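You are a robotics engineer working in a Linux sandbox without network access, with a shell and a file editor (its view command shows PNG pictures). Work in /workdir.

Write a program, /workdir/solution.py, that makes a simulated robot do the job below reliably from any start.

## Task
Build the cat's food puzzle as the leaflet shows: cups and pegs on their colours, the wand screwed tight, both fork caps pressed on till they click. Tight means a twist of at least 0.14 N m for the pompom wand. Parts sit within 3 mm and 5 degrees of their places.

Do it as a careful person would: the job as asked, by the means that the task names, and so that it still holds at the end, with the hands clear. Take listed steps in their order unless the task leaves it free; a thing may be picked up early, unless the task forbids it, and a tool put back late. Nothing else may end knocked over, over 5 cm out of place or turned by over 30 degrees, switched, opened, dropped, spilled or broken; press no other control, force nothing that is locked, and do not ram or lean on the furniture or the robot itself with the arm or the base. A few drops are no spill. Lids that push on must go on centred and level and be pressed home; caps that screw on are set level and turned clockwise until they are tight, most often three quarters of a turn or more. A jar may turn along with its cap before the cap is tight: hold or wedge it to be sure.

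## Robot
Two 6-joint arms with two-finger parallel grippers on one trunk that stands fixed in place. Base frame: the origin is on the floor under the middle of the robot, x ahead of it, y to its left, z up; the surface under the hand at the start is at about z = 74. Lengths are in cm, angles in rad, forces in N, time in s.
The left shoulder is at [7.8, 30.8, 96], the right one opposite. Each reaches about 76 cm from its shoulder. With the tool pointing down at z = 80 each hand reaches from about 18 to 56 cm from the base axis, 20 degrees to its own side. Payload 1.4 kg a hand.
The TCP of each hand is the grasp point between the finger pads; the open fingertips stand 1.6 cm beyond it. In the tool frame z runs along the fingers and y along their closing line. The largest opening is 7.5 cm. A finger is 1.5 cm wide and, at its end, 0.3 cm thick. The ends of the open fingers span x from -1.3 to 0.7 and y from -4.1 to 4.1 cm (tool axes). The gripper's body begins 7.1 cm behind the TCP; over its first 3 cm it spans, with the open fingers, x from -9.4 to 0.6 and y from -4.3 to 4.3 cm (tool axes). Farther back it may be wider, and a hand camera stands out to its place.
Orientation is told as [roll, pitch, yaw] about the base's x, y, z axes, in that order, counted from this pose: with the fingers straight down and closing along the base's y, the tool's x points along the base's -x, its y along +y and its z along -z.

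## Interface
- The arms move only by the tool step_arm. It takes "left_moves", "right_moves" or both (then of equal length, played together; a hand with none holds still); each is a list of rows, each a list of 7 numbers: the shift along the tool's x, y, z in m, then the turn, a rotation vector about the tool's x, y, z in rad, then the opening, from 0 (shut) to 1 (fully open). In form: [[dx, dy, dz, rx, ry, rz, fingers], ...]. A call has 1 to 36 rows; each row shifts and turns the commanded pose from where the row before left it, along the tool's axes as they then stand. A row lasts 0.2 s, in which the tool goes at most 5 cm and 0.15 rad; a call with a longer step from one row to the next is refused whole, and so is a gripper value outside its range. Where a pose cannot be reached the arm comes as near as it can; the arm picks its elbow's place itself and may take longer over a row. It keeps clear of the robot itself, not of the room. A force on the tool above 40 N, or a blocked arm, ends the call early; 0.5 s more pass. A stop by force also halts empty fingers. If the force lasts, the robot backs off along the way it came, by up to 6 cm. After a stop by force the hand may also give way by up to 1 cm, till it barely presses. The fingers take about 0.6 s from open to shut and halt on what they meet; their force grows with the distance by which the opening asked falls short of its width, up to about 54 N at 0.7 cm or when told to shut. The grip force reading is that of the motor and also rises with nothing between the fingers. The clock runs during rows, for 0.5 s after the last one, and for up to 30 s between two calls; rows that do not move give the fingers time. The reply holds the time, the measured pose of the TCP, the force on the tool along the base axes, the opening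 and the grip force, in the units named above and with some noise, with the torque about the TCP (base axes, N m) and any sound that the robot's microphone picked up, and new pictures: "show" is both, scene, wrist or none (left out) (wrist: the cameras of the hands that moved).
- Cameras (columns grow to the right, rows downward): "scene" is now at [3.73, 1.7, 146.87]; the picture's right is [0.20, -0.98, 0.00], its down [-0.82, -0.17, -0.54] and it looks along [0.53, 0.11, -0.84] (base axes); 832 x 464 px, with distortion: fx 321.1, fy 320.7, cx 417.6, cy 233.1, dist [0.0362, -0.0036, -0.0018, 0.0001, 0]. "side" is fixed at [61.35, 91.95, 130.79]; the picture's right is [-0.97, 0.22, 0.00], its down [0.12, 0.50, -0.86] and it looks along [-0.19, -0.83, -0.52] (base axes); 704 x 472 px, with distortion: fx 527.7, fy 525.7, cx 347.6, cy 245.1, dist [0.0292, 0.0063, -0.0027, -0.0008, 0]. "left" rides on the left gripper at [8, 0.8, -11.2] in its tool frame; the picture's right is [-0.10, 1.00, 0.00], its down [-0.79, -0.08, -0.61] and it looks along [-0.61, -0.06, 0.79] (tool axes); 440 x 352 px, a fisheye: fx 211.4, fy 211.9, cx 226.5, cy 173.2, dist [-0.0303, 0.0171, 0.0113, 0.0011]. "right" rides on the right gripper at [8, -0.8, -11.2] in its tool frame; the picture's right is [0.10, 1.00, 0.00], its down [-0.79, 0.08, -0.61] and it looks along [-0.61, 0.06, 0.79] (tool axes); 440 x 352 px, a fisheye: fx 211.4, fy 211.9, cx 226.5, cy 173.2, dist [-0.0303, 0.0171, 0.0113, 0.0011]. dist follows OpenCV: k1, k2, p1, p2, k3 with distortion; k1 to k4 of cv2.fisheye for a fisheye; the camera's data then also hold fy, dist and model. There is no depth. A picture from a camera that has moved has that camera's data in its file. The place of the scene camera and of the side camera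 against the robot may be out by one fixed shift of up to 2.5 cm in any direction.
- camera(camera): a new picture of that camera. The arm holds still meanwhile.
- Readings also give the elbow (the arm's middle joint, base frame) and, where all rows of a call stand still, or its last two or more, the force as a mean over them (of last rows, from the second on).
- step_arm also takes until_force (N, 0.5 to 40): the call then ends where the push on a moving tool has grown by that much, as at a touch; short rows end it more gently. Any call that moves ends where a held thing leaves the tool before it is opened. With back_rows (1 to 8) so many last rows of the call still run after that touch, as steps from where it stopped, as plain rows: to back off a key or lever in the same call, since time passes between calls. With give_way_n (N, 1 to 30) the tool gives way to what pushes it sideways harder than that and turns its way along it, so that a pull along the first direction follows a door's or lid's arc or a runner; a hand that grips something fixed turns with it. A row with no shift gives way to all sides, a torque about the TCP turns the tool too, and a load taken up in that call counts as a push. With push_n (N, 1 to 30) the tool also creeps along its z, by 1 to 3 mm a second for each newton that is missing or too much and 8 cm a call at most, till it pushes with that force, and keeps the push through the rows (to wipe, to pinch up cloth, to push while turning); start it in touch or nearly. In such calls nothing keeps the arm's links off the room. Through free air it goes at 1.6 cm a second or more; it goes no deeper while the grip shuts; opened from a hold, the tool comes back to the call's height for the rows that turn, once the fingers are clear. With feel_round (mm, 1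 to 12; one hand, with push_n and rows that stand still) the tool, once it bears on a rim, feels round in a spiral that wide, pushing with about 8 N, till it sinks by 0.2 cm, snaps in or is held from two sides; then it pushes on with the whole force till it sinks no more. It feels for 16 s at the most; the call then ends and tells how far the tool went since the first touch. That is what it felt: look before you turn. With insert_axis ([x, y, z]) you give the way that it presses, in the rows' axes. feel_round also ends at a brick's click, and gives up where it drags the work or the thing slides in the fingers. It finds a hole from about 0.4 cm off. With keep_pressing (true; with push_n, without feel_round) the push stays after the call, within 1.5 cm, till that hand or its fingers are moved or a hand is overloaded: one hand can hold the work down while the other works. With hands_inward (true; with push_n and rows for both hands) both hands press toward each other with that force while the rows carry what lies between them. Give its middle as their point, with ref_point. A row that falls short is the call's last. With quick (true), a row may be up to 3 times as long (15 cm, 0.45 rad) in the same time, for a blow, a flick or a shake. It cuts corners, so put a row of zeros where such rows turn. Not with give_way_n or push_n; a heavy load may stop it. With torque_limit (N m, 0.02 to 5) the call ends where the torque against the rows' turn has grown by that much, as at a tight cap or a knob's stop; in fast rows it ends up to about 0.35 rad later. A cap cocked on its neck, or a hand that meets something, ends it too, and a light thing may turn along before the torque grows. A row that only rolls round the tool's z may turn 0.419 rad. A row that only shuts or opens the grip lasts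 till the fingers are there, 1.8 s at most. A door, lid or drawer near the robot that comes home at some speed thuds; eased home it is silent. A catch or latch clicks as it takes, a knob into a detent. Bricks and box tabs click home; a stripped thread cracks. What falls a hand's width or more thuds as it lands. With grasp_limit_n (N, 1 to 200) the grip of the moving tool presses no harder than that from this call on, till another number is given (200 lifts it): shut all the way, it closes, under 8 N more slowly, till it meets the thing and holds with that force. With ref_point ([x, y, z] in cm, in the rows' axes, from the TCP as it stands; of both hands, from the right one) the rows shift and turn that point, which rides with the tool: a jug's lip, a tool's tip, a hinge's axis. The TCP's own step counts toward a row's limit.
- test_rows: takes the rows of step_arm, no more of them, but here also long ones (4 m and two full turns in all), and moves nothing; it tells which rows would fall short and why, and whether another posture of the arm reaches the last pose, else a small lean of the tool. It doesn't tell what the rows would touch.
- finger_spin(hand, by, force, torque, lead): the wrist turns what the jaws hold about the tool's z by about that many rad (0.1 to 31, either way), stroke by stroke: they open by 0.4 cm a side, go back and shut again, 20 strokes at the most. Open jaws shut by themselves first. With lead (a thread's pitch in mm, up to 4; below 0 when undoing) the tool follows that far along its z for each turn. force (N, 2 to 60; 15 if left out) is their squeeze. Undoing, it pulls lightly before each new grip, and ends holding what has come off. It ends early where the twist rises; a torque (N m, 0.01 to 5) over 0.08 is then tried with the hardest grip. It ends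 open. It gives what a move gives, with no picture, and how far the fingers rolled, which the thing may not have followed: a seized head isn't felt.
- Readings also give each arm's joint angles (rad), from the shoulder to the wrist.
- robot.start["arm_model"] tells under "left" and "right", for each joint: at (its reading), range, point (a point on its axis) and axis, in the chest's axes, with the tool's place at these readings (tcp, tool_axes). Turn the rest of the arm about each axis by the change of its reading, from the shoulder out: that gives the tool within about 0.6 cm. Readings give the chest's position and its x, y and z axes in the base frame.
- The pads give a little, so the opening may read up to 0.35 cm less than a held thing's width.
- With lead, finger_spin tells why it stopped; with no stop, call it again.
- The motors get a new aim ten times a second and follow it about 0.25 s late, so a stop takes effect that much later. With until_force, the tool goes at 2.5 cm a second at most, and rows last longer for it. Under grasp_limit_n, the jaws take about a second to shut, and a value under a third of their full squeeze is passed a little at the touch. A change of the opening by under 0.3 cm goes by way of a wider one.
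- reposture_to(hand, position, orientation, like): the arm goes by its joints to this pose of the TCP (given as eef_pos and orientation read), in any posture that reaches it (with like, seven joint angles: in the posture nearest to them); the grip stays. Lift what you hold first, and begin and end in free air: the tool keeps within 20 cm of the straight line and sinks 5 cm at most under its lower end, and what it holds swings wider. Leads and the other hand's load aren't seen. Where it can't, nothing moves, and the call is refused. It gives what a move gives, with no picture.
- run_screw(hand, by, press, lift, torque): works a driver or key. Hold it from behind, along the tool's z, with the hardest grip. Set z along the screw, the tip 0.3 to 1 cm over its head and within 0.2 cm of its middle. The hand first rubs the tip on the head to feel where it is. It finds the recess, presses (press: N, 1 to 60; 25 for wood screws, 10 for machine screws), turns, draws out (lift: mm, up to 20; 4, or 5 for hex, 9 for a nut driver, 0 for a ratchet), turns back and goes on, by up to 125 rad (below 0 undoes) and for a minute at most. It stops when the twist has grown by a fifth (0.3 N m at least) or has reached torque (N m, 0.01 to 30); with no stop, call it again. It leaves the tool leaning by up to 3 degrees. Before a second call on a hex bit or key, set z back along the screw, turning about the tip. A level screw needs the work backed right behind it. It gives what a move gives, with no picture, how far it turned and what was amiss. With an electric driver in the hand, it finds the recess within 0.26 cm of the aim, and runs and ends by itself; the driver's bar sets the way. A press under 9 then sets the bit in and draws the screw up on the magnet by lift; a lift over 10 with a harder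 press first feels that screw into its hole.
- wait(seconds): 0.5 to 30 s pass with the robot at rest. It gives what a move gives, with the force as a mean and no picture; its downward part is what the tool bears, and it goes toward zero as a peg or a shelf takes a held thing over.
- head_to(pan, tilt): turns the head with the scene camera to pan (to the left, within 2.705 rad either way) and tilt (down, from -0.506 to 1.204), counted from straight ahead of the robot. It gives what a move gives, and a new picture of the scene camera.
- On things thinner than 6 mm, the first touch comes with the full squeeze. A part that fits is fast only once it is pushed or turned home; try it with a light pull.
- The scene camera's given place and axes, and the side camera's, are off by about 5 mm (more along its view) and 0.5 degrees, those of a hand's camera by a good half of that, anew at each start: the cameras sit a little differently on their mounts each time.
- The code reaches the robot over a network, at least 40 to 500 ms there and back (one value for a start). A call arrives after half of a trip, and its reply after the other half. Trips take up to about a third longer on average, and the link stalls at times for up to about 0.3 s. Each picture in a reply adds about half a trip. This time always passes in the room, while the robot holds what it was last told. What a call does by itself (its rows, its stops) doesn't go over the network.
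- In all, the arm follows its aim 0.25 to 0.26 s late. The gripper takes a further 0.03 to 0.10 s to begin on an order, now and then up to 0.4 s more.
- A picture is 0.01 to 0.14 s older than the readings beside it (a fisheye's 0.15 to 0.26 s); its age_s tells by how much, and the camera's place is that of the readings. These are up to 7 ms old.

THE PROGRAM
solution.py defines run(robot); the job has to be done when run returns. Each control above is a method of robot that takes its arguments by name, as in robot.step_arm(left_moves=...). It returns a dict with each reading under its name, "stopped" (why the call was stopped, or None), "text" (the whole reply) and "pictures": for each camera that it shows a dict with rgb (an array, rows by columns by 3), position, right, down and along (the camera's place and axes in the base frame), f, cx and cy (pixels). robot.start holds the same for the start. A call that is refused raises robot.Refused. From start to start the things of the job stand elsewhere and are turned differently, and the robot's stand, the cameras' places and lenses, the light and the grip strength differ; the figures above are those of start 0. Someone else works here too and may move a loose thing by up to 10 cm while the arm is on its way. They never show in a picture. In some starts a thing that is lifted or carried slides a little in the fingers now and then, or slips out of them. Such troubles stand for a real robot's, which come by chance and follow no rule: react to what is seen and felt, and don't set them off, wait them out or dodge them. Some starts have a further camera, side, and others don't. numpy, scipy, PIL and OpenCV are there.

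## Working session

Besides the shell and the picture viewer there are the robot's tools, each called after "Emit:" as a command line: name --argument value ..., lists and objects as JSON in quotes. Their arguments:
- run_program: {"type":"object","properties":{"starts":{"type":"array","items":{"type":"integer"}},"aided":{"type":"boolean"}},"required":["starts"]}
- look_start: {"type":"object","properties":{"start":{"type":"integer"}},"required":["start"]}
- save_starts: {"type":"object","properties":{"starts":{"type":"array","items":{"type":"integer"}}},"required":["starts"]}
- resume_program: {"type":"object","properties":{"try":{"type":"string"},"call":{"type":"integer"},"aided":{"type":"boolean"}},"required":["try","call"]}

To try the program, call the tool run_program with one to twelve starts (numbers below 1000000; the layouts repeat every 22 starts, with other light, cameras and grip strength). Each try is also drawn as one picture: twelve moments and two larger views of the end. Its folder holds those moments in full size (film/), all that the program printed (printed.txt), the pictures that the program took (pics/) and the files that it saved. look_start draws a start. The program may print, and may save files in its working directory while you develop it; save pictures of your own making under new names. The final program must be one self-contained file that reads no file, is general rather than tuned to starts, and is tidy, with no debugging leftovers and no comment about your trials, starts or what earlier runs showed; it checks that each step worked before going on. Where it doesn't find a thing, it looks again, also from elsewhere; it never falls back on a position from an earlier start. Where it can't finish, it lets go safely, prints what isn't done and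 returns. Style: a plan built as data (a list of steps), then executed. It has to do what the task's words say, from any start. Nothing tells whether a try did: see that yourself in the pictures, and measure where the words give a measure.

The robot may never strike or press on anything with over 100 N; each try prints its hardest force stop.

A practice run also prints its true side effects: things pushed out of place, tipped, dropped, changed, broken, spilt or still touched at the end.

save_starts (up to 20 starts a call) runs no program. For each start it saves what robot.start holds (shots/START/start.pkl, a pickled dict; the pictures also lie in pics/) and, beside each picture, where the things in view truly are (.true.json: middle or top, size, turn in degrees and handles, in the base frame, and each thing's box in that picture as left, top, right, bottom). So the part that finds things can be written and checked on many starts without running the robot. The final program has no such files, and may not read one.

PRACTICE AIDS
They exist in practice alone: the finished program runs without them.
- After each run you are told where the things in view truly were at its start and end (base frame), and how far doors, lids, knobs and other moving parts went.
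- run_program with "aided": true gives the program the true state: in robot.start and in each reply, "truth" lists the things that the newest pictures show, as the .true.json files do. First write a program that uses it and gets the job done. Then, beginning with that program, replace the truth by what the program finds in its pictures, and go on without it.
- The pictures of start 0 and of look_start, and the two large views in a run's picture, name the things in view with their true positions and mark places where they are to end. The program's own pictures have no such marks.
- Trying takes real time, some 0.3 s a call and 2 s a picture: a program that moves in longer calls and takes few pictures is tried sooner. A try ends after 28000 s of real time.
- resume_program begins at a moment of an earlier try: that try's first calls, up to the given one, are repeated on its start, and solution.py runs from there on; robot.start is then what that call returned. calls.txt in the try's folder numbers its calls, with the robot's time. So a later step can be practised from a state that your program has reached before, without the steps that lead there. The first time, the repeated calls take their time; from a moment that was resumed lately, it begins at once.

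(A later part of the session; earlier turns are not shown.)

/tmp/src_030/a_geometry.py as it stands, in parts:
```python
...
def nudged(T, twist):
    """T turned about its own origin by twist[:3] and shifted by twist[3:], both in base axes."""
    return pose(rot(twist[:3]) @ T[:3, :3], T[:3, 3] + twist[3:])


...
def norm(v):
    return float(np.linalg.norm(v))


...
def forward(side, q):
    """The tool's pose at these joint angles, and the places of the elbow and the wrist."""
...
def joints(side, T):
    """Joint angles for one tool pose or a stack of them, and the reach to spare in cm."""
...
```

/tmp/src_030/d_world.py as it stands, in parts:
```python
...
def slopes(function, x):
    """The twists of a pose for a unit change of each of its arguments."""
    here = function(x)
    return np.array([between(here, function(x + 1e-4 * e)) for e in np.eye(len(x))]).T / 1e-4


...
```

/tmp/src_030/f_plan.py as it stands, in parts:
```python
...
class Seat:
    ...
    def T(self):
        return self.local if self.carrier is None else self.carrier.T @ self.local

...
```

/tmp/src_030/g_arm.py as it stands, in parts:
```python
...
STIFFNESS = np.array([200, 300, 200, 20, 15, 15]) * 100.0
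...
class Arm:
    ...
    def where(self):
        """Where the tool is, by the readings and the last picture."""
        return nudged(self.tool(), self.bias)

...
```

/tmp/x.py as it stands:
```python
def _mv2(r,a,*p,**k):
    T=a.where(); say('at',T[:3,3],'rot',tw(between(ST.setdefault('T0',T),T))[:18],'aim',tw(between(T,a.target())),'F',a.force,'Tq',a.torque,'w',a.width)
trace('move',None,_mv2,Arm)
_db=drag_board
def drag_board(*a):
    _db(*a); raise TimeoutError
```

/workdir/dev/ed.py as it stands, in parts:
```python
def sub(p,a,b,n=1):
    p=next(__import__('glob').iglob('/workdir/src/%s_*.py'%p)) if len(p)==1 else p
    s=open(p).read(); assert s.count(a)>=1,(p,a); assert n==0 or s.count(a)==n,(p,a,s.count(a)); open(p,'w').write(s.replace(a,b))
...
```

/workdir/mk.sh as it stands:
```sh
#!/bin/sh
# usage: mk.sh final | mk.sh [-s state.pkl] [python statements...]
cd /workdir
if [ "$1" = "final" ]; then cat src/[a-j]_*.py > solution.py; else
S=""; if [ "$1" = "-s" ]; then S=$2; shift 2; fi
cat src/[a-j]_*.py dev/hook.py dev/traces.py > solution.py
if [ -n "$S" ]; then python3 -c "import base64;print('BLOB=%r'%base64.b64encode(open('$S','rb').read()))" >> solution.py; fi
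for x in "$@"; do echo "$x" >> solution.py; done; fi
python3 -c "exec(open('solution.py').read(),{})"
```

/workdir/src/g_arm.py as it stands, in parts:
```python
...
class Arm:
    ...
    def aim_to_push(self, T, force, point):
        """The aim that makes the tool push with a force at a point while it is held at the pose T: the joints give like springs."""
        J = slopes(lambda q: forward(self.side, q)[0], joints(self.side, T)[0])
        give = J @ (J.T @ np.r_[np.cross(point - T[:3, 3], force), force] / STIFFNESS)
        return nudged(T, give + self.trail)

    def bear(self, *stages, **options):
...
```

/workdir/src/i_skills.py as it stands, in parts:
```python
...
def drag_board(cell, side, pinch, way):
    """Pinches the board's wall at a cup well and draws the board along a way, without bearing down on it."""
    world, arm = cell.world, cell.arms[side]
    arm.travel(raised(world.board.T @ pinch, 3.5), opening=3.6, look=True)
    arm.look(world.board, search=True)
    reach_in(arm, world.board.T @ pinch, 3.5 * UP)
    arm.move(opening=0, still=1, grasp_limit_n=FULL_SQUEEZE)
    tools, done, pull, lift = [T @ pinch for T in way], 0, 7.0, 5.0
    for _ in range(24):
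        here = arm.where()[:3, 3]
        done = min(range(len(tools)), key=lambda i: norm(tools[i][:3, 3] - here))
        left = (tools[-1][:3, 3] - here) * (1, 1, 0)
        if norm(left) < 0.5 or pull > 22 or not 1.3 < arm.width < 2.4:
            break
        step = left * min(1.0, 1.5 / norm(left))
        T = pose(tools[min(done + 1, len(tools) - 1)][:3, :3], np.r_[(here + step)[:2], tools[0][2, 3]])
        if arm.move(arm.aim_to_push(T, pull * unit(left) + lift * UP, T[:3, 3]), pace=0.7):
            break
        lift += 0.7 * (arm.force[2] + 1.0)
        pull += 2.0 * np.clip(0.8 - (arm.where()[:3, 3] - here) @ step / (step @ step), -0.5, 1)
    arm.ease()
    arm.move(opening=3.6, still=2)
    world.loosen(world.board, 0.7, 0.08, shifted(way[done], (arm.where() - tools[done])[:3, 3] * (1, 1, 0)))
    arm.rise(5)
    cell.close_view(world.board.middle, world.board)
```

View /workdir/runs/032_start49/film.png

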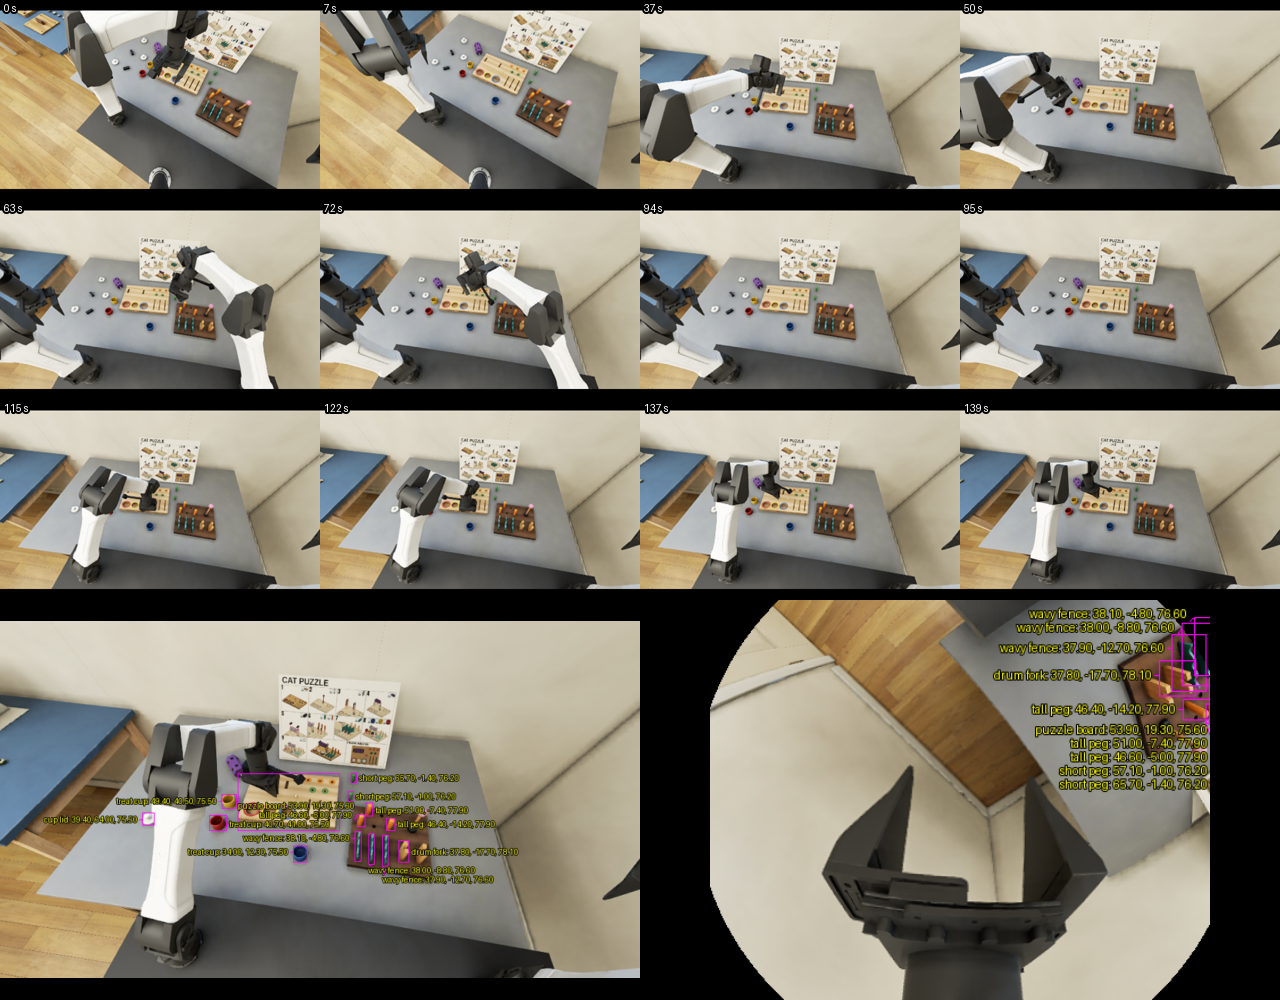

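```bash
cd /workdir && cat dev/ed.py && python3 - <<'E'
import sys; sys.path.insert(0,'dev')
from ed import *
sub('g','''        J = slopes(lambda q: forward(self.side, q)[0], joints(self.side, T)[0])
        give = J @ (J.T @ np.r_[np.cross(point - T[:3, 3], force), force] / STIFFNESS)
        return nudged(T, give + self.trail)
''','''        q = joints(self.side, T)[0]
        torques = slopes(lambda q: forward(self.side, q)[0], q).T @ np.r_[np.cross(point - T[:3, 3], force), force]
        return nudged(forward(self.side, q + torques / STIFFNESS)[0], self.trail)
''')
sub('i','''        if norm(left) < 0.5 or pull > 22 or''','''        if norm(left) < 0.5 or pull > 30 or''')
sub('i','''        lift += 0.7 * (arm.force[2] + 1.0)
''','''        lift += 0.7 * np.clip(arm.force[2] + 5.0 - 12 * max(0.0, arm.where()[2, 3] - tools[0][2, 3]), -4, 4)
''')
sub('i','''    """Pinches the board's wall at a cup well and draws the board along a way, without bearing down on it."""''','''    """Pinches the board's wall at a cup well and draws the board along a way, bearing some of its weight."""''')
E
./mk.sh "$(cat /tmp/x.py)"; ls runs/031_start49/st | head -3
```

```text
def sub(p,a,b,n=1):
    p=next(__import__('glob').iglob('/workdir/src/%s_*.py'%p)) if len(p)==1 else p
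    s=open(p).read(); assert s.count(a)>=1,(p,a); assert n==0 or s.count(a)==n,(p,a,s.count(a)); open(p,'w').write(s.replace(a,b))
def span(p,a,b,new):
    p=next(__import__('glob').iglob('/workdir/src/%s_*.py'%p)) if len(p)==1 else p
    s=open(p).read(); i=s.index(a); j=len(s) if b is None else s.index(b,i+1); open(p,'w').write(s[:i]+new+s[j:])
0018.pkl
0082.pkl
0189.pkl
```

```bash
cd /workdir && ./mk.sh -s runs/031_start49/st/0018.pkl "$(cat /tmp/x.py)"
```

```text
(no output)
```

Emit:
resume_program --try "runs/031_start49" --call 18

```text
start 49: the program ran to its end; ended at 138 s after 20 calls; force stops 0; side effects: none; picture: runs/033_start49/film.png
truly, at the start (base frame, cm): puzzle board middle [54.2, 19.3, 75.6], turned -88.0 degrees; treat cup middle [40.7, 41.0, 75.5], turned -61.0 degrees; cup lid middle [67.9, 58.1, 75.5], turned 109.0 degrees; treat cup middle [49.4, 40.5, 75.5], turned 116.0 degrees; cup lid middle [39.4, 64.0, 75.5], turned 149.0 degrees; treat cup middle [34.0, 12.3, 75.5], turned -48.0 degrees; cup lid middle [53.5, 48.9, 75.5], turned -13.0 degrees; wavy fence middle [38.1, -4.8, 76.6], turned -91.0 degrees; wavy fence middle [38.0, -8.8, 76.6], turned -91.0 degrees; wavy fence middle [37.9, -12.7, 76.6], turned -91.0 degrees; tall peg middle [51.0, -7.4, 77.9], turned -91.0 degrees; tall peg middle [46.6, -5.0, 77.9], turned -91.0 degrees; tall peg middle [46.4, -14.2, 77.9], turned -91.0 degrees; short peg middle [57.1, -1.0, 76.2], turned -12.0 degrees; short peg middle [65.7, -1.4, 76.2], turned 82.0 degrees; drum fork middle [37.8, -17.7, 78.1], turned -91.0 degrees
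truly, at the end (base frame, cm): puzzle board middle [49.5, 19.3, 75.6], turned -88.0 degrees; treat cup middle [40.7, 41.0, 75.5], turned -61.0 degrees; cup lid middle [67.9, 58.1, 75.5], turned 109.0 degrees; treat cup middle [49.4, 40.5, 75.5], turned 116.0 degrees; cup lid middle [39.4, 64.0, 75.5], turned 149.0 degrees; treat cup middle [34.0, 12.3, 75.5], turned -48.0 degrees; cup lid middle [53.5, 48.9, 75.5], turned -13.0 degrees; wavy fence middle [38.1, -4.8, 76.6], turned -91.0 degrees; wavy fence middle [38.0, -8.8, 76.6], turned -91.0 degrees; wavy fence middle [37.9, -12.7, 76.6], turned -91.0 degrees; tall peg middle [51.0, -7.4, 77.9], turned -91.0 degrees; tall peg middle [46.6, -5.0, 77.9], turned -91.0 degrees; tall peg middle [46.4, -14.2, 77.9], turned -91.0 degrees; short peg middle [57.1, -1.0, 76.2], turned -12.0 degrees; short peg middle [65.7, -1.4, 76.2], turned 82.0 degrees; drum fork middle [37.8, -17.7, 78.1], turned -91.0 degrees
^^^^^
  File "solution.py", line 2715, in drag_board
    _db(*a); raise TimeoutError
             ^^^^^^^^^^^^^^^^^^
TimeoutError
```

```bash
cd /workdir && cut -c1-200 runs/033_start49/say.txt | head -34
```

```text
  18    0s   = best_drag left [0.0 0.0 -0.3]d [-50.0 -0.5 0.0]mm
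  19  108s    at [44.58 19.12 80.44] rot [0.0 0.0 0.0]d [0. aim [-0.0 -0.0 0.0]d [-1.2 0.7 1.1]mm F [-1.88  0.42  0.18] Tq [-0.01  0.   -0.01] w 3.61
  19  108s    = look l good 443 bias [0.1 -0.0 -0.1]d [0.3 0.4 -0.5]mm
  20  109s     at [44.5  19.1  80.44] rot [0.2 -0.1 -0.3]d [ aim [-0.4 0.1 0.4]d [-1.1 0.3 2.7]mm F [ 1.7 -0.9  0.1] Tq [-0.01 -0.03  0.01] w 3.61
  21  111s     at [44.51 19.19 77.1 ] rot [-0.3 0.1 0.2]d [- aim [-0.2 0.0 0.1]d [-0.7 -0.7 2.3]mm F [-1.7  1.1  0.5] Tq [0.04 0.01 0.04] w 3.61
  21  111s    = reach_in miss [-0.2 0.1 0.2]d [-0.3 1.0 0.5]mm
  22  112s     mv lag [-0.42 -0.38  1.77] F [0.6, -0.6, 0.1] Tq [-0.09, -0.08, -0.1] w 1.75 55.2 
  22  112s    at [44.51 19.19 77.1 ] rot [-0.1 -0.0 0.1]d [ aim [-0.3 0.2 0.2]d [-0.7 -0.7 2.3]mm F [ 0.51 -0.25 -0.1 ] Tq [-0.09 -0.08 -0.1 ] w 1.75
  23  114s    at [44.05 18.99 77.07] rot [-0.2 -2.7 -0.4]d  aim [1.2 7.7 1.5]d [-34.2 6.0 3.3]mm F [11.8  0.  -0.5] Tq [0.01 0.56 0.21] w 1.75
  24  115s    at [44.01 18.95 77.11] rot [0.0 -3.5 -0.4]d [ aim [1.6 9.0 1.6]d [-40.7 7.2 4.7]mm F [12.7  0.5 -1.8] Tq [-0.01  0.33  0.21] w 1.76
  25  116s    at [43.82 18.93 77.11] rot [0.0 -3.2 -0.4]d [ aim [2.0 9.8 1.9]d [-44.0 8.8 5.8]mm F [13.6  1.2 -3.3] Tq [-0.08  0.2   0.26] w 1.76
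  26  117s    at [43.63 18.95 77.08] rot [0.0 -3.2 -0.3]d [ aim [2.3 10.8 2.0]d [-48.6 9.8 6.5]mm F [11.4  1.7 -7.8] Tq [0.07 0.18 0.18] w 1.76
  27  118s    at [43.53 18.91 77.07] rot [0.2 -3.8 -0.4]d [ aim [2.0 12.7 2.4]d [-55.5 10.7 5.2]mm F [15.1  1.5  0.5] Tq [-0.1   0.25  0.25] w 1.81
  28  119s    at [43.2  18.91 77.12] rot [0.4 -3.2 -0.3]d [ aim [2.4 12.9 2.5]d [-57.2 12.6 6.8]mm F [13.   0.2 -4. ] Tq [-0.21  0.    0.18] w 1.77
  29  120s    at [42.67 18.95 77.11] rot [0.2 -2.8 -0.4]d [ aim [3.0 13.5 2.8]d [-59.3 13.5 7.2]mm F [14.4 -0.1 -1.3] Tq [-0.01  0.05  0.15] w 1.76
  30  121s    at [42.09 19.   77.12] rot [0.1 -2.6 -0.4]d [ aim [3.4 13.7 2.8]d [-61.1 14.7 8.5]mm F [14.3 -1.2 -0.5] Tq [-0.04  0.02  0.14] w 1.76
  31  122s    at [41.43 19.01 77.18] rot [0.1 -2.2 -0.4]d [ aim [3.8 13.7 2.9]d [-62.2 16.4 9.5]mm F [14.9 -1.5 -1.6] Tq [0.03 0.07 0.1 ] w 1.76
  32  123s    at [40.67 19.02 77.21] rot [0.5 -2.1 -0.5]d [ aim [4.0 14.0 3.1]d [-63.2 18.7 10.2]mm F [14.6 -0.7 -0.7] Tq [-0.08  0.06  0.1 ] w 1.76
  33  124s    at [39.96 19.14 77.23] rot [0.4 -1.7 -0.6]d [ aim [5.0 14.0 3.2]d [-62.3 21.3 11.6]mm F [13.1 -0.9  0.6] Tq [-0.23 -0.01  0.04] w 1.77
  34  125s    at [39.39 19.21 77.29] rot [0.8 -0.5 -0.6]d [ aim [4.5 12.8 3.2]d [-57.0 20.2 12.2]mm F [12.7 -0.9 -2.4] Tq [-0.1  -0.06 -0.04] w 1.76
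  35  127s    at [39.67 19.22 77.29] rot [1.0 -1.2 -0.7]d [ aim [0.5 2.6 0.7]d [-11.6 2.7 2.3]mm F [ 3.7 -0.5  1. ] Tq [0.02 0.12 0.1 ] w 1.76
  36  128s    at [39.03 19.44 77.3 ] rot [1.3 0.4 -0.7]d [- aim [0.2 1.0 0.6]d [-5.2 0.4 2.2]mm F [ 0.7  -0.04 -0.01] Tq [-0.03 -0.05 -0.02] w 3.64
  37  129s    at [38.73 19.6  82.14] rot [1.7 1.5 -0.4]d [- aim [-0.2 -0.1 0.3]d [-2.2 -1.1 3.8]mm F [ 0.9 -0.1 -1.4] Tq [ 0.01  0.   -0.02] w 3.64
  38  138s    at [48.99 24.08 80.6 ] rot [-2.7 -7.6 148.6]d aim [-0.1 0.3 0.4]d [-0.6 0.7 0.8]mm F [-1.6  -0.14  0.04] Tq [ 0.    0.01 -0.02] w 1.08
  38  138s    = look l good 430 bias [-0.1 -0.1 0.0]d [0.3 -0.2 0.4]mm
  38  138s   = drag_board miss [0.0 0.0 -0.2]d [5.2 0.8 0.0]mm
  38  138s  Traceback (most recent call last):
  File "solution.py", line 2706, in run
    try: _run(robot)
         ~~~~^^^^^^^
  File "solution.py", line 2539, in run
    bring_board_near(cell)
    ~~~~~~~~~~~~~~~~^^^^^^
  File "solution.py", line 2610, in g
```

```bash
cd /workdir; cat sk lf; W=170 ./lf 031_start45 225 330 "look l|look r" | head -90
```

```text
#!/bin/sh
# sk dir [from to]: skeleton log
W=400 /workdir/lf $1 ${2:-0} ${3:-99999} | grep -E 'next_carry|!!!!|###|REFUSED|END|= examine|hand_over|shed|= drag_board|= best_drag|Error|print|inspect|~' | grep -Ev 'print trouble|torque grew|heard: snap|test_rows' | sed -E 's/= next_carry [a-z]+ //; s/ at \([^)]* (l[0-9]+)\)/ \1/; s/ l0//g; s/ y0//; s/recover !!!! //; s/ -> (board|table|holder)\(([-0-9.]+ [-0-9.]+)[^)]*\)/>\1 \2/; s/ (l|r)(eft|ight) g/ \1 g/' | cut -c1-${W:-110} | tr '\n' ';'; echo
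#!/bin/sh
# lf dir from to [exclude]: short log
awk -v a=$2 -v b=$3 '$1+0>=a && $1+0<=b && $2~/s$/' /workdir/runs/$1/say.txt | grep -Ev "${4:-zzzz}" | sed -E 's/ +[0-9]+s +/ /; s/  +/ /g; s/\[ /[/g; s/, / /g; s/\([0-9]+s cpu;.*//' | cut -c1-${W:-150}
 228 = still_there True 0.60 off [-0.5 0.0 -0.1]d [0.3 0.1 -1.9]mm
 228 = next_carry fork fork at (45.7 -39.3 74.4 y-109 l0) right g10 t60 w1.0 -> board(-13.6 5.0 1.2 y0 l0) 
 228 pick fork
 229 = spot 0.75 moved [0.0 0.0 -0.2]d [-0.4 0.8 -0.0]mm
 231 = reach_in miss [-0.1 -0.1 0.0]d [-0.9 0.5 0.3]mm
 234 mv lag [1.33 1.11 -0.36] F [0.2 -0.3 -0.4] Tq [-0.02 0.01 0.0] w 0.95 59.6 
 235 picked lag [1.78 0.96 0.43] F [-0.5 0.1 -0.3] Tq [0.03 -0.02 -0.01] w 0.95 58.6 
 235 press_in tilt 60 view -0.06 0.99 room 0.6 gap 0.7
 235 sink_straight 
 239 = ask_to_watch far 27 along 0.77 cpu 0.5
 240 = look_at_load 35/42 31/50 moved [0.3 -1.2 0.5]d [2.1 0.4 0.0]mm
 241 recover !!!! Trouble: the fork can't be brought over its place
 241 print trouble: the fork can't be brought over its place
 242 press_in tilt 59 view -0.05 0.99 room 6.7 gap 2.4
 242 sink_straight 
 244 = ask_to_watch NONE
 245 = look_at_load 24/42 moved [-0.6 -2.2 0.2]d [2.2 -0.6 -0.3]mm
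 247 = look_at_load 21/42 moved [-0.2 -0.7 -0.2]d [1.0 -0.3 0.6]mm
 249 = hover miss [0.2 0.1 -0.1]d [0.4 0.4 -0.0]mm
 250 dn [-0.2 0.2 -0.1]d [-0.3 0.0 12.6]mm lag [1.78 0.3 -0.35] F [-1.7 0.3 1.1] Tq [0.02 0.07 0.02] w 0.95 58.7 
 251 dn [0.4 0.2 -0.1]d [-0.2 2.2 12.1]mm lag [0.13 0.97 -2.25] F [-0.4 0.5 0.1] Tq [0.0 0.01 -0.01] w 0.95 58.7 
 252 dn [0.6 0.1 -0.0]d [-0.2 2.7 11.4]mm lag [-1.06 1.28 -4.02] F [-0.3 0.4 0.5] Tq [0.0 -0.05 0.0] w 0.95 59.3 
 253 dn [0.9 0.1 -0.0]d [-0.8 3.0 10.1]mm lag [-2.33 1.02 -5.16] F [0.4 -0.8 -0.2] Tq [-0.01 -0.08 0.0] w 0.95 58.9 
 254 = look_at_load 15/35 moved [-0.3 -1.7 0.1]d [1.3 -0.3 0.3]mm
 254 = off_seat [2.7 0.4 0.0]d [-1.6 4.6 10.6]mm
 254 = sink_straight False [2.7 0.4 0.0]d [-1.6 4.6 10.6]mm
 256 sink_straight 
 257 = ask_to_watch NONE
 258 = look_at_load 25/42 moved [-0.1 -0.5 -0.1]d [1.3 -0.4 0.4]mm
 260 = look_at_load 25/47 moved [-0.2 0.2 -0.2]d [-0.5 -0.1 -0.6]mm
 261 = hover miss [-0.1 0.0 -0.3]d [0.0 -0.2 -0.9]mm
 262 dn [-0.1 -0.0 0.1]d [0.2 -0.2 13.1]mm lag [2.38 0.69 -1.02] F [-0.1 0.2 -0.3] Tq [0.0 0.0 -0.04] w 0.95 59.3 
 263 dn [0.2 -0.0 0.1]d [-0.4 1.6 12.2]mm lag [0.76 0.69 -2.63] F [-0.8 0.4 0.8] Tq [0.0 -0.01 -0.01] w 0.95 59.1 
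 264 dn [0.9 0.0 -0.0]d [-0.3 3.9 11.5]mm lag [-1.51 1.44 -4.28] F [0.6 0.7 2.1] Tq [0.01 0.01 -0.01] w 0.95 58.5 
 265 = look_at_load 19/40 moved [1.0 2.9 0.1]d [-2.4 0.8 1.1]mm
 265 = off_seat [-2.1 0.0 0.2]d [-1.5 1.9 13.0]mm
 265 = sink_straight False [-2.1 0.0 0.2]d [-1.5 1.9 13.0]mm
 267 hook_in pull [-1. 1.]
 268 = ask_to_watch NONE
 269 = look_at_load 35/46 moved [0.0 1.2 -0.3]d [-1.5 0.2 -0.3]mm
 271 = look_at_load 31/46 moved [0.3 1.2 -0.7]d [-1.1 0.2 -0.4]mm
 272 = hover miss [-0.2 0.3 -0.0]d [-0.4 0.2 -0.6]mm
 273 bear [-7.4 -10.7 0.4]d [2.2 -5.9 12.0]mm lag [-1.62 1.22 -4.58] F [-0.8 1.0 3.5] Tq [0.05 0.12 0.02] w 0.95 59.1 
 274 bear [-7.1 -10.6 0.8]d [-3.3 0.7 11.7]mm lag [5.23 5.69 -0.31] F [-0.6 -1.9 0.3] Tq [-0.07 0.01 -0.03] w 0.95 58.8 
 275 bear [-6.9 -10.8 0.6]d [-5.6 2.8 11.1]mm lag [5.1 7.4 -1.1] F [-2.9 -0.9 2.4] Tq [-0.11 0.11 -0.03] w 0.95 58.9 
 276 bear [-6.9 -10.9 0.6]d [-7.5 4.3 9.6]mm lag [5.69 7.48 -0.11] F [-2.2 -1.7 2.0] Tq [-0.03 0.08 -0.02] w 0.95 59.2 
 277 bear [-6.7 -10.6 0.5]d [-10.5 6.8 8.3]mm lag [4.74 6.96 -0.31] F [-1.7 -2.0 1.0] Tq [-0.07 0.04 -0.07] w 0.95 59.2 
 278 bear [-0.5 -0.4 0.4]d [-11.6 5.4 1.2]mm lag [2.46 5.1 -1.16] F [-0.6 -0.5 1.0] Tq [-0.07 0.0 -0.01] w 0.95 58.6 
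 279 bear [0.4 -0.3 -0.1]d [-9.9 6.1 -1.8]mm lag [-10.73 5.11 -15.86] F [-3.7 0.3 9.8] Tq [-0.01 0.1 0.01] w 0.95 59.0 
 280 bear [1.2 -0.2 0.0]d [-8.8 9.6 -2.1]mm lag [-12.85 5.51 -18.31] F [-4.4 1.3 10.8] Tq [0.04 0.24 -0.02] w 0.95 58.8 
 281 = look_at_load 11/23 moved [0.2 0.4 0.9]d [0.4 0.0 -0.8]mm
 281 = off_seat [1.3 0.0 0.3]d [-1.5 5.9 -1.8]mm
 283 hook_in pull [-1. -1.]
 285 = ask_to_watch NONE
 286 = look_at_load 28/42 moved [-0.4 -1.5 0.1]d [2.0 -0.6 0.5]mm
 288 = look_at_load 22/42 moved [-0.4 -1.8 0.5]d [1.9 -0.4 0.5]mm
 289 = hover miss [0.1 -0.4 0.1]d [0.2 0.1 0.5]mm
 290 bear [7.2 -11.2 -0.1]d [3.5 3.9 14.2]mm lag [-2.39 3.01 -7.12] F [0.3 1.0 3.8] Tq [0.01 0.03 -0.01] w 0.95 58.8 
 291 bear [7.5 -11.1 0.3]d [-3.1 0.3 14.2]mm lag [-5.14 6.82 -11.66] F [-0.6 -1.1 1.7] Tq [-0.09 0.02 -0.03] w 0.95 58.9 
 292 bear [7.3 -11.5 0.1]d [-4.2 -0.1 14.0]mm lag [-4.21 8.22 -11.45] F [-0.7 -2.2 2.9] Tq [-0.06 0.01 0.02] w 0.95 58.3 
 293 bear [7.3 -11.6 0.0]d [-4.9 -0.1 14.0]mm lag [-4.37 8.76 -11.58] F [-1.2 -1.2 4.6] Tq [-0.09 0.15 -0.04] w 0.95 59.3 
 294 bear [0.8 -0.2 -0.2]d [-6.1 1.7 12.2]mm lag [-8.26 8.46 -13.21] F [-2.5 -0.3 6.9] Tq [-0.11 -0.02 -0.02] w 0.95 58.3 
 295 bear [0.8 -0.3 -0.3]d [-5.6 4.1 11.7]mm lag [-12.9 5.5 -17.63] F [-3.3 1.4 10.1] Tq [-0.02 -0.04 0.01] w 0.95 59.1 
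 296 = look_at_load 19/42 moved [-0.7 -0.9 -0.1]d [0.8 -0.5 0.0]mm
 296 = off_seat [2.2 -0.6 -0.5]d [-5.8 2.9 14.7]mm
 298 hook_in pull [1. 1.]
 299 = ask_to_watch NONE
 300 = look_at_load 32/42 moved [0.8 1.0 0.1]d [-1.0 0.4 0.3]mm
 302 = look_at_load 31/46 moved [0.5 1.2 0.0]d [-1.2 0.4 0.5]mm
 303 = hover miss [0.2 0.1 -0.2]d [-0.3 -0.4 -0.2]mm
 304 bear [-6.5 11.2 -0.0]d [-3.9 -2.7 15.0]mm lag [-4.26 2.25 -8.24] F [-1.6 -0.1 4.3] Tq [0.04 0.0 0.03] w 0.95 58.9 
 305 bear [-7.0 10.8 -0.4]d [3.3 1.4 11.8]mm lag [0.75 -3.94 -1.79] F [0.0 2.5 -0.1] Tq [0.07 0.03 -0.01] w 0.95 58.6 
 306 bear [-6.6 10.8 -0.5]d [6.5 4.4 11.6]mm lag [-0.09 -4.21 -2.82] F [0.0 1.3 2.6] Tq [0.1 0.03 0.08] w 0.95 59.4 
 307 bear [-6.6 11.0 -0.5]d [9.5 7.7 11.5]mm lag [-0.42 -4.36 -2.79] F [-0.7 1.4 0.4] Tq [0.08 -0.03 0.01] w 0.95 58.9 
 308 bear [-6.5 10.9 -0.4]d [12.5 11.2 11.2]mm lag [-0.45 -4.23 -2.55] F [-0.9 1.4 1.1] Tq [0.08 -0.03 0.03] w 0.95 58.8 
 309 bear [-0.1 0.6 -0.2]d [13.2 12.0 6.0]mm lag [-2.67 -2.3 -4.21] F [1.5 1.1 -0.5] Tq [0.03 -0.07 -0.03] w 0.95 59.1 
 310 bear [-0.2 0.2 0.3]d [12.3 10.0 0.1]mm lag [-9.4 3.5 -13.58] F [-3.0 0.4 6.7] Tq [0.02 -0.03 0.02] w 0.95 59.7 
 311 bear [0.8 0.2 0.3]d [11.1 12.2 -0.8]mm lag [-12.63 4.29 -18.26] F [-3.1 0.6 9.8] Tq [-0.01 0.02 0.05] w 0.95 59.3 
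 312 = look_at_load 8/21 moved [0.3 0.6 0.4]d [-0.4 0.3 -0.5]mm
 312 = off_seat [1.2 0.9 -0.3]d [2.6 12.3 -2.8]mm
 314 recover !!!! Trouble: the fork does not go into its place
 314 print trouble: the fork does not go into its place
 315 press_in tilt 58 view -0.05 0.99 room 7.1 gap 2.2
 315 sink_straight 
 316 = ask_to_watch NONE
 317 = look_at_load 23/42 moved [-0.4 -0.8 0.1]d [1.0 -0.4 -1.1]mm
 319 = look_at_load 21/42 moved [-0.8 -2.6 0.1]d [3.0 -0.9 0.8]mm
 323 = hover miss [0.1 0.1 0.0]d [-0.4 -0.3 -0.1]mm
 324 dn [-0.1 0.0 0.0]d [-0.3 -0.2 12.9]mm lag [1.78 1.66 0.01] F [-0.3 -0.4 1.0] Tq [0.01 -0.02 0.04] w 0.95 58.9 
 325 dn [0.1 0.1 0.0]d [-0.7 0.3 11.2]mm lag [1.43 1.29 -0.76] F [1.1 0.2 0.7] Tq [0.0 0.03 0.02] w 0.95 59.6 
```

```bash
cd /workdir && W=150 ./lf 031_start58 185 312 "look l|look r|print trouble" | head -80
```

```text
 187 = still_there True 0.82 off [-0.5 0.1 -1.2]d [-0.3 -0.8 -1.9]mm
 187 = next_carry fork fork at (47.3 -26.8 74.4 y-87 l0) right g4 t20 w1.0 -> board(-13.6 5.0 1.2 y0 l0) 
 187 pick fork
 189 = spot 0.83 moved [0.0 0.0 -0.1]d [-0.7 0.4 -0.0]mm
 192 = reach_in miss [0.2 0.3 0.2]d [1.0 -0.6 -0.2]mm
 194 mv lag [-1.28 0.7 -2.17] F [0.1 0.4 0.3] Tq [-0.01 -0.01 -0.01] w 0.87 57.7 
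 195 picked lag [0.85 0.43 -0.41] F [0.0 0.2 -0.7] Tq [0.01 -0.03 -0.01] w 0.87 58.2 
 195 press_in tilt 20 view -0.06 0.84 room 6.0 gap 2.2
 195 sink_straight 
 198 = ask_to_watch far 32 along 0.31 cpu 1.5
 199 = look_at_load 36/42 17/29 moved [1.8 0.4 0.8]d [-0.5 1.6 -0.4]mm
 202 = look_at_load 36/43 18/28 moved [-1.6 0.2 -0.1]d [-0.2 -0.9 0.8]mm
 204 = hover miss [-0.3 -0.1 -0.1]d [0.3 0.0 -1.3]mm
 205 dn [-0.0 -0.2 -0.0]d [-0.7 -0.1 13.4]mm lag [0.99 0.63 -0.99] F [-0.5 1.7 3.9] Tq [0.0 0.03 0.07] w 0.87 58.2 
 206 dn [-0.0 -0.2 -0.0]d [-0.7 -0.4 12.5]mm lag [1.33 1.03 -2.62] F [-0.6 -1.9 3.3] Tq [0.02 0.05 0.04] w 0.87 58.2 
 207 dn [-0.0 -0.2 -0.1]d [-0.4 -0.9 12.2]mm lag [1.36 1.71 -4.81] F [-1.5 -1.1 6.6] Tq [-0.03 0.08 0.02] w 0.87 57.8 
 209 = look_at_load 36/42 22/31 moved [-0.1 0.3 0.6]d [-0.4 -0.1 1.2]mm
 209 = off_seat [-0.1 0.2 0.4]d [-0.6 -0.8 11.9]mm
 209 = sink_straight False [-0.1 0.2 0.4]d [-0.6 -0.8 11.9]mm
 211 sink_straight 
 214 = ask_to_watch far 32 along 0.48 cpu 1.2
 215 = look_at_load 39/41 33/40 moved [-0.0 -0.8 -0.3]d [0.6 1.0 -2.5]mm
 218 = look_at_load 40/46 34/38 moved [-0.1 0.0 -0.7]d [0.1 -0.1 -5.3]mm
 218 press_in tilt 20 view -0.06 0.84 room 6.1 gap 2.5
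 218 sink_straight 
 219 = ask_to_watch far 32 along 0.49 cpu 0.8
 221 = look_at_load 35/43 36/45 moved [-0.5 -0.2 0.2]d [0.0 0.2 5.2]mm
 225 = look_at_load 38/44 28/37 moved [1.9 0.6 -0.3]d [-0.3 1.5 -1.7]mm
 230 = hover miss [0.0 -0.2 -0.2]d [0.7 0.2 0.4]mm
 231 dn [-0.0 -0.2 -0.3]d [0.7 -0.2 14.0]mm lag [0.09 0.57 -1.15] F [0.4 0.0 0.4] Tq [-0.02 0.03 -0.01] w 0.87 58.3 
 232 dn [-0.0 -0.2 -0.3]d [0.8 -0.1 13.0]mm lag [-0.28 0.54 -2.56] F [0.6 0.9 0.0] Tq [0.03 -0.01 -0.03] w 0.87 58.3 
 233 dn [-0.1 -0.1 0.1]d [0.5 -0.8 10.4]mm lag [-0.49 1.13 -2.53] F [-0.3 1.8 2.2] Tq [-0.03 0.04 0.03] w 0.87 57.7 
 234 dn [-0.1 -0.1 0.1]d [0.1 -0.9 9.7]mm lag [-0.37 1.59 -4.29] F [-0.2 -1.1 4.7] Tq [-0.11 0.05 0.02] w 0.87 58.1 
 235 dn [-0.1 -0.1 0.1]d [0.1 -0.8 9.1]mm lag [-0.37 1.87 -6.22] F [-0.6 -2.0 7.1] Tq [-0.16 0.06 0.0] w 0.87 57.9 
 237 = look_at_load 36/41 27/34 moved [0.8 0.2 0.2]d [0.1 -0.4 1.0]mm
 237 = off_seat [0.8 -0.2 0.2]d [0.6 -1.4 11.1]mm
 237 = sink_straight False [0.8 -0.2 0.2]d [0.6 -1.4 11.1]mm
 239 sink_straight 
 240 = ask_to_watch far 32 along 0.50 cpu 0.6
 242 = look_at_load 38/41 30/38 moved [-1.1 -0.4 0.1]d [0.2 -0.5 0.7]mm
 245 = look_at_load 32/43 34/37 moved [1.3 -1.1 -0.4]d [1.3 1.0 -1.9]mm
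 250 = hover miss [-0.0 -0.1 0.4]d [0.5 -0.5 -0.4]mm
 251 dn [-0.0 -0.1 0.4]d [-0.5 -0.3 14.4]mm lag [-1.98 -0.71 -1.93] F [1.2 0.3 -0.5] Tq [-0.01 -0.01 0.01] w 0.9 58.7 
 252 dn [0.1 -0.1 0.1]d [0.4 -0.7 10.7]mm lag [-2.61 -0.11 -0.71] F [-0.3 -0.3 -0.6] Tq [0.01 -0.02 0.03] w 0.9 58.3 
 253 dn [-0.1 -0.1 0.1]d [0.3 -0.5 8.7]mm lag [-2.65 -0.05 -1.27] F [0.0 -1.9 0.8] Tq [0.0 0.01 0.01] w 0.9 58.3 
 254 dn [0.1 -0.1 0.1]d [0.1 -0.5 8.3]mm lag [-2.58 0.26 -3.4 ] F [0.4 0.7 6.2] Tq [0.07 -0.02 -0.01] w 0.9 57.7 
 255 dn [0.2 -0.0 -0.0]d [-0.4 -0.3 7.6]mm lag [-2.19 0.53 -5.14] F [0.6 -0.5 9.1] Tq [0.11 0.06 0.04] w 0.9 58.4 
 255 = sink_straight True [0.2 -0.0 -0.0]d [-0.4 -0.3 7.6]mm
 256 bear [0.2 0.2 0.1]d [-1.6 -0.6 7.2]mm lag [-3.8 -5.5 -9.63] F [0.6 0.5 12.3] Tq [0.12 0.1 0.0] w 0.9 57.9 
 258 = look_at_load 25/28 27/29 moved [15.9 2.6 -0.4]d [-1.6 4.5 -4.2]mm
 258 = off_seat [16.4 0.3 -0.7]d [0.3 3.1 4.3]mm
 260 hook_in pull [-1. -1.]
 262 = ask_to_watch NONE
 263 = look_at_load 38/45 moved [1.2 0.8 0.9]d [-1.2 1.7 -0.0]mm
 265 = look_at_load 33/44 moved [0.5 0.4 0.1]d [-0.4 0.1 -0.4]mm
 268 = hover miss [-0.0 -0.1 -0.0]d [-0.1 -0.5 0.1]mm
 269 bear [7.2 -10.7 -0.1]d [2.4 4.0 11.7]mm lag [-2.02 0.94 -1.82] F [0.2 0.3 0.4] Tq [-0.01 0.01 -0.02] w 0.9 58.4 
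 270 bear [7.5 -10.7 0.2]d [-2.0 0.3 9.2]mm lag [-7.71 -8.94 -2.81] F [1.5 3.7 1.3] Tq [0.07 -0.1 0.04] w 0.9 58.1 
 271 bear [7.2 -11.3 0.3]d [-2.3 0.2 6.4]mm lag [-9.16 -9.75 -4.7 ] F [2.1 2.1 1.2] Tq [0.06 -0.08 0.04] w 0.9 58.1 
 272 bear [7.2 -11.3 0.3]d [-2.5 0.2 5.4]mm lag [-9.14 -9.86 -6.43] F [1.6 1.5 2.1] Tq [0.03 -0.1 0.02] w 0.9 58.1 
 273 bear [2.3 -2.6 0.6]d [-2.5 -2.5 -8.5]mm lag [-16.92 -29.27 -10.29] F [1.9 6.3 16.0] Tq [-0.14 -0.11 -0.02] w 0.9 58.0 
 274 bear [2.1 -2.3 0.9]d [-2.3 -2.7 -14.2]mm lag [-11.47 -22.14 -19.89] F [-2.0 6.0 28.0] Tq [-0.32 0.04 -0.12] w 0.9 57.7 
 275 bear [1.7 -1.7 0.9]d [-3.8 -3.9 -19.3]mm lag [-10.32 -20.68 -20.3 ] F [-2.8 4.2 29.2] Tq [-0.23 0.06 -0.03] w 0.9 57.7 
 276 bear [1.6 -1.9 0.9]d [-3.7 -3.4 -20.3]mm lag [-10.45 -20.63 -23.92] F [-0.9 4.6 31.3] Tq [0.0 0.12 -0.03] w 0.9 58.6 
 277 recover !!!! Trouble: the board is not where it was
 278 press_in tilt 1 view -0.05 0.60 room 6.0 gap 2.5
 278 sink_straight 
 281 = ask_to_watch far 27 along 0.75 cpu 0.4
 282 = look_at_load 46/53 47/58 moved [-0.9 4.4 -0.7]d [-4.8 -1.3 7.1]mm
 282 recover !!!! Changed: the fork slid in the fingers
 282 press_in tilt 4 view -0.07 0.66 room 7.8 gap 2.3
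 282 sink_straight 
 283 = ask_to_watch far 27 along 0.75 cpu 0.1
 285 = look_at_load 46/53 49/57 moved [0.1 -0.1 -0.4]d [0.7 0.2 -1.9]mm
 289 = look_at_load 45/53 47/51 moved [0.0 -0.4 -0.3]d [0.0 -0.1 0.1]mm
 292 = hover miss [0.2 0.2 0.2]d [-0.1 0.0 -0.2]mm
 293 dn [0.2 0.1 0.2]d [-0.2 -0.1 12.9]mm lag [-0.32 0.69 -1.05] F [-2.3 -0.6 0.0] Tq [-0.01 -0.02 0.0] w 0.9 58.0 
 294 dn [0.1 0.2 0.1]d [0.0 0.3 11.8]mm lag [-0.66 0.91 -2.46] F [-0.4 -0.6 -0.4] Tq [0.02 -0.01 -0.01] w 0.9 57.9 
 295 dn [0.2 0.2 0.2]d [-0.5 1.0 9.5]mm lag [-1.31 0.44 -2.65] F [-0.8 0.2 -0.1] Tq [0.03 0.0 0.0] w 0.9 57.9 
 296 dn [-0.2 -0.2 -0.2]d [-0.1 -0.2 6.6]mm lag [-0.86 0.41 -2.2 ] F [0.6 0.4 -0.2] Tq [0.0 -0.01 0.0] w 0.9 57.7 
```

```bash
cd /workdir && cat dev/ov.py | head -20; python3 dev/ov.py 3 0.55 31:58:199-282:load
```

```text
import sys,glob,cv2,numpy as np
# ov.py cols scale run:start:from[-to][:pattern] ...
ims=[]
for x in sys.argv[3:]:
    r,s,n,*p=x.split(':'); a,b=(n.split('-')+[n])[:2]
    for f in sorted(glob.glob(f'/workdir/runs/0{r}_start{s}/o/*{p[0] if p else ""}*.jpg')):
        if int(a)<=int(f.split('/')[-1][:4])<=int(b) and ('head' not in f or p):
            im=cv2.imread(f); k=float(sys.argv[2])*(540/im.shape[0] if 'head' not in f else 1); ims.append(cv2.resize(im,None,fx=k,fy=k,interpolation=cv2.INTER_AREA))
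cols=int(sys.argv[1]); print(len(ims))
h=max(i.shape[0] for i in ims); w=max(i.shape[1] for i in ims)
ims=[cv2.copyMakeBorder(i,0,h-i.shape[0],0,w-i.shape[1],0) for i in ims]
while len(ims)%cols: ims.append(ims[0]*0)
cv2.imwrite('/workdir/v/a.png',np.vstack([np.hstack(ims[i:i+cols]) for i in range(0,len(ims),cols)]))
14
```

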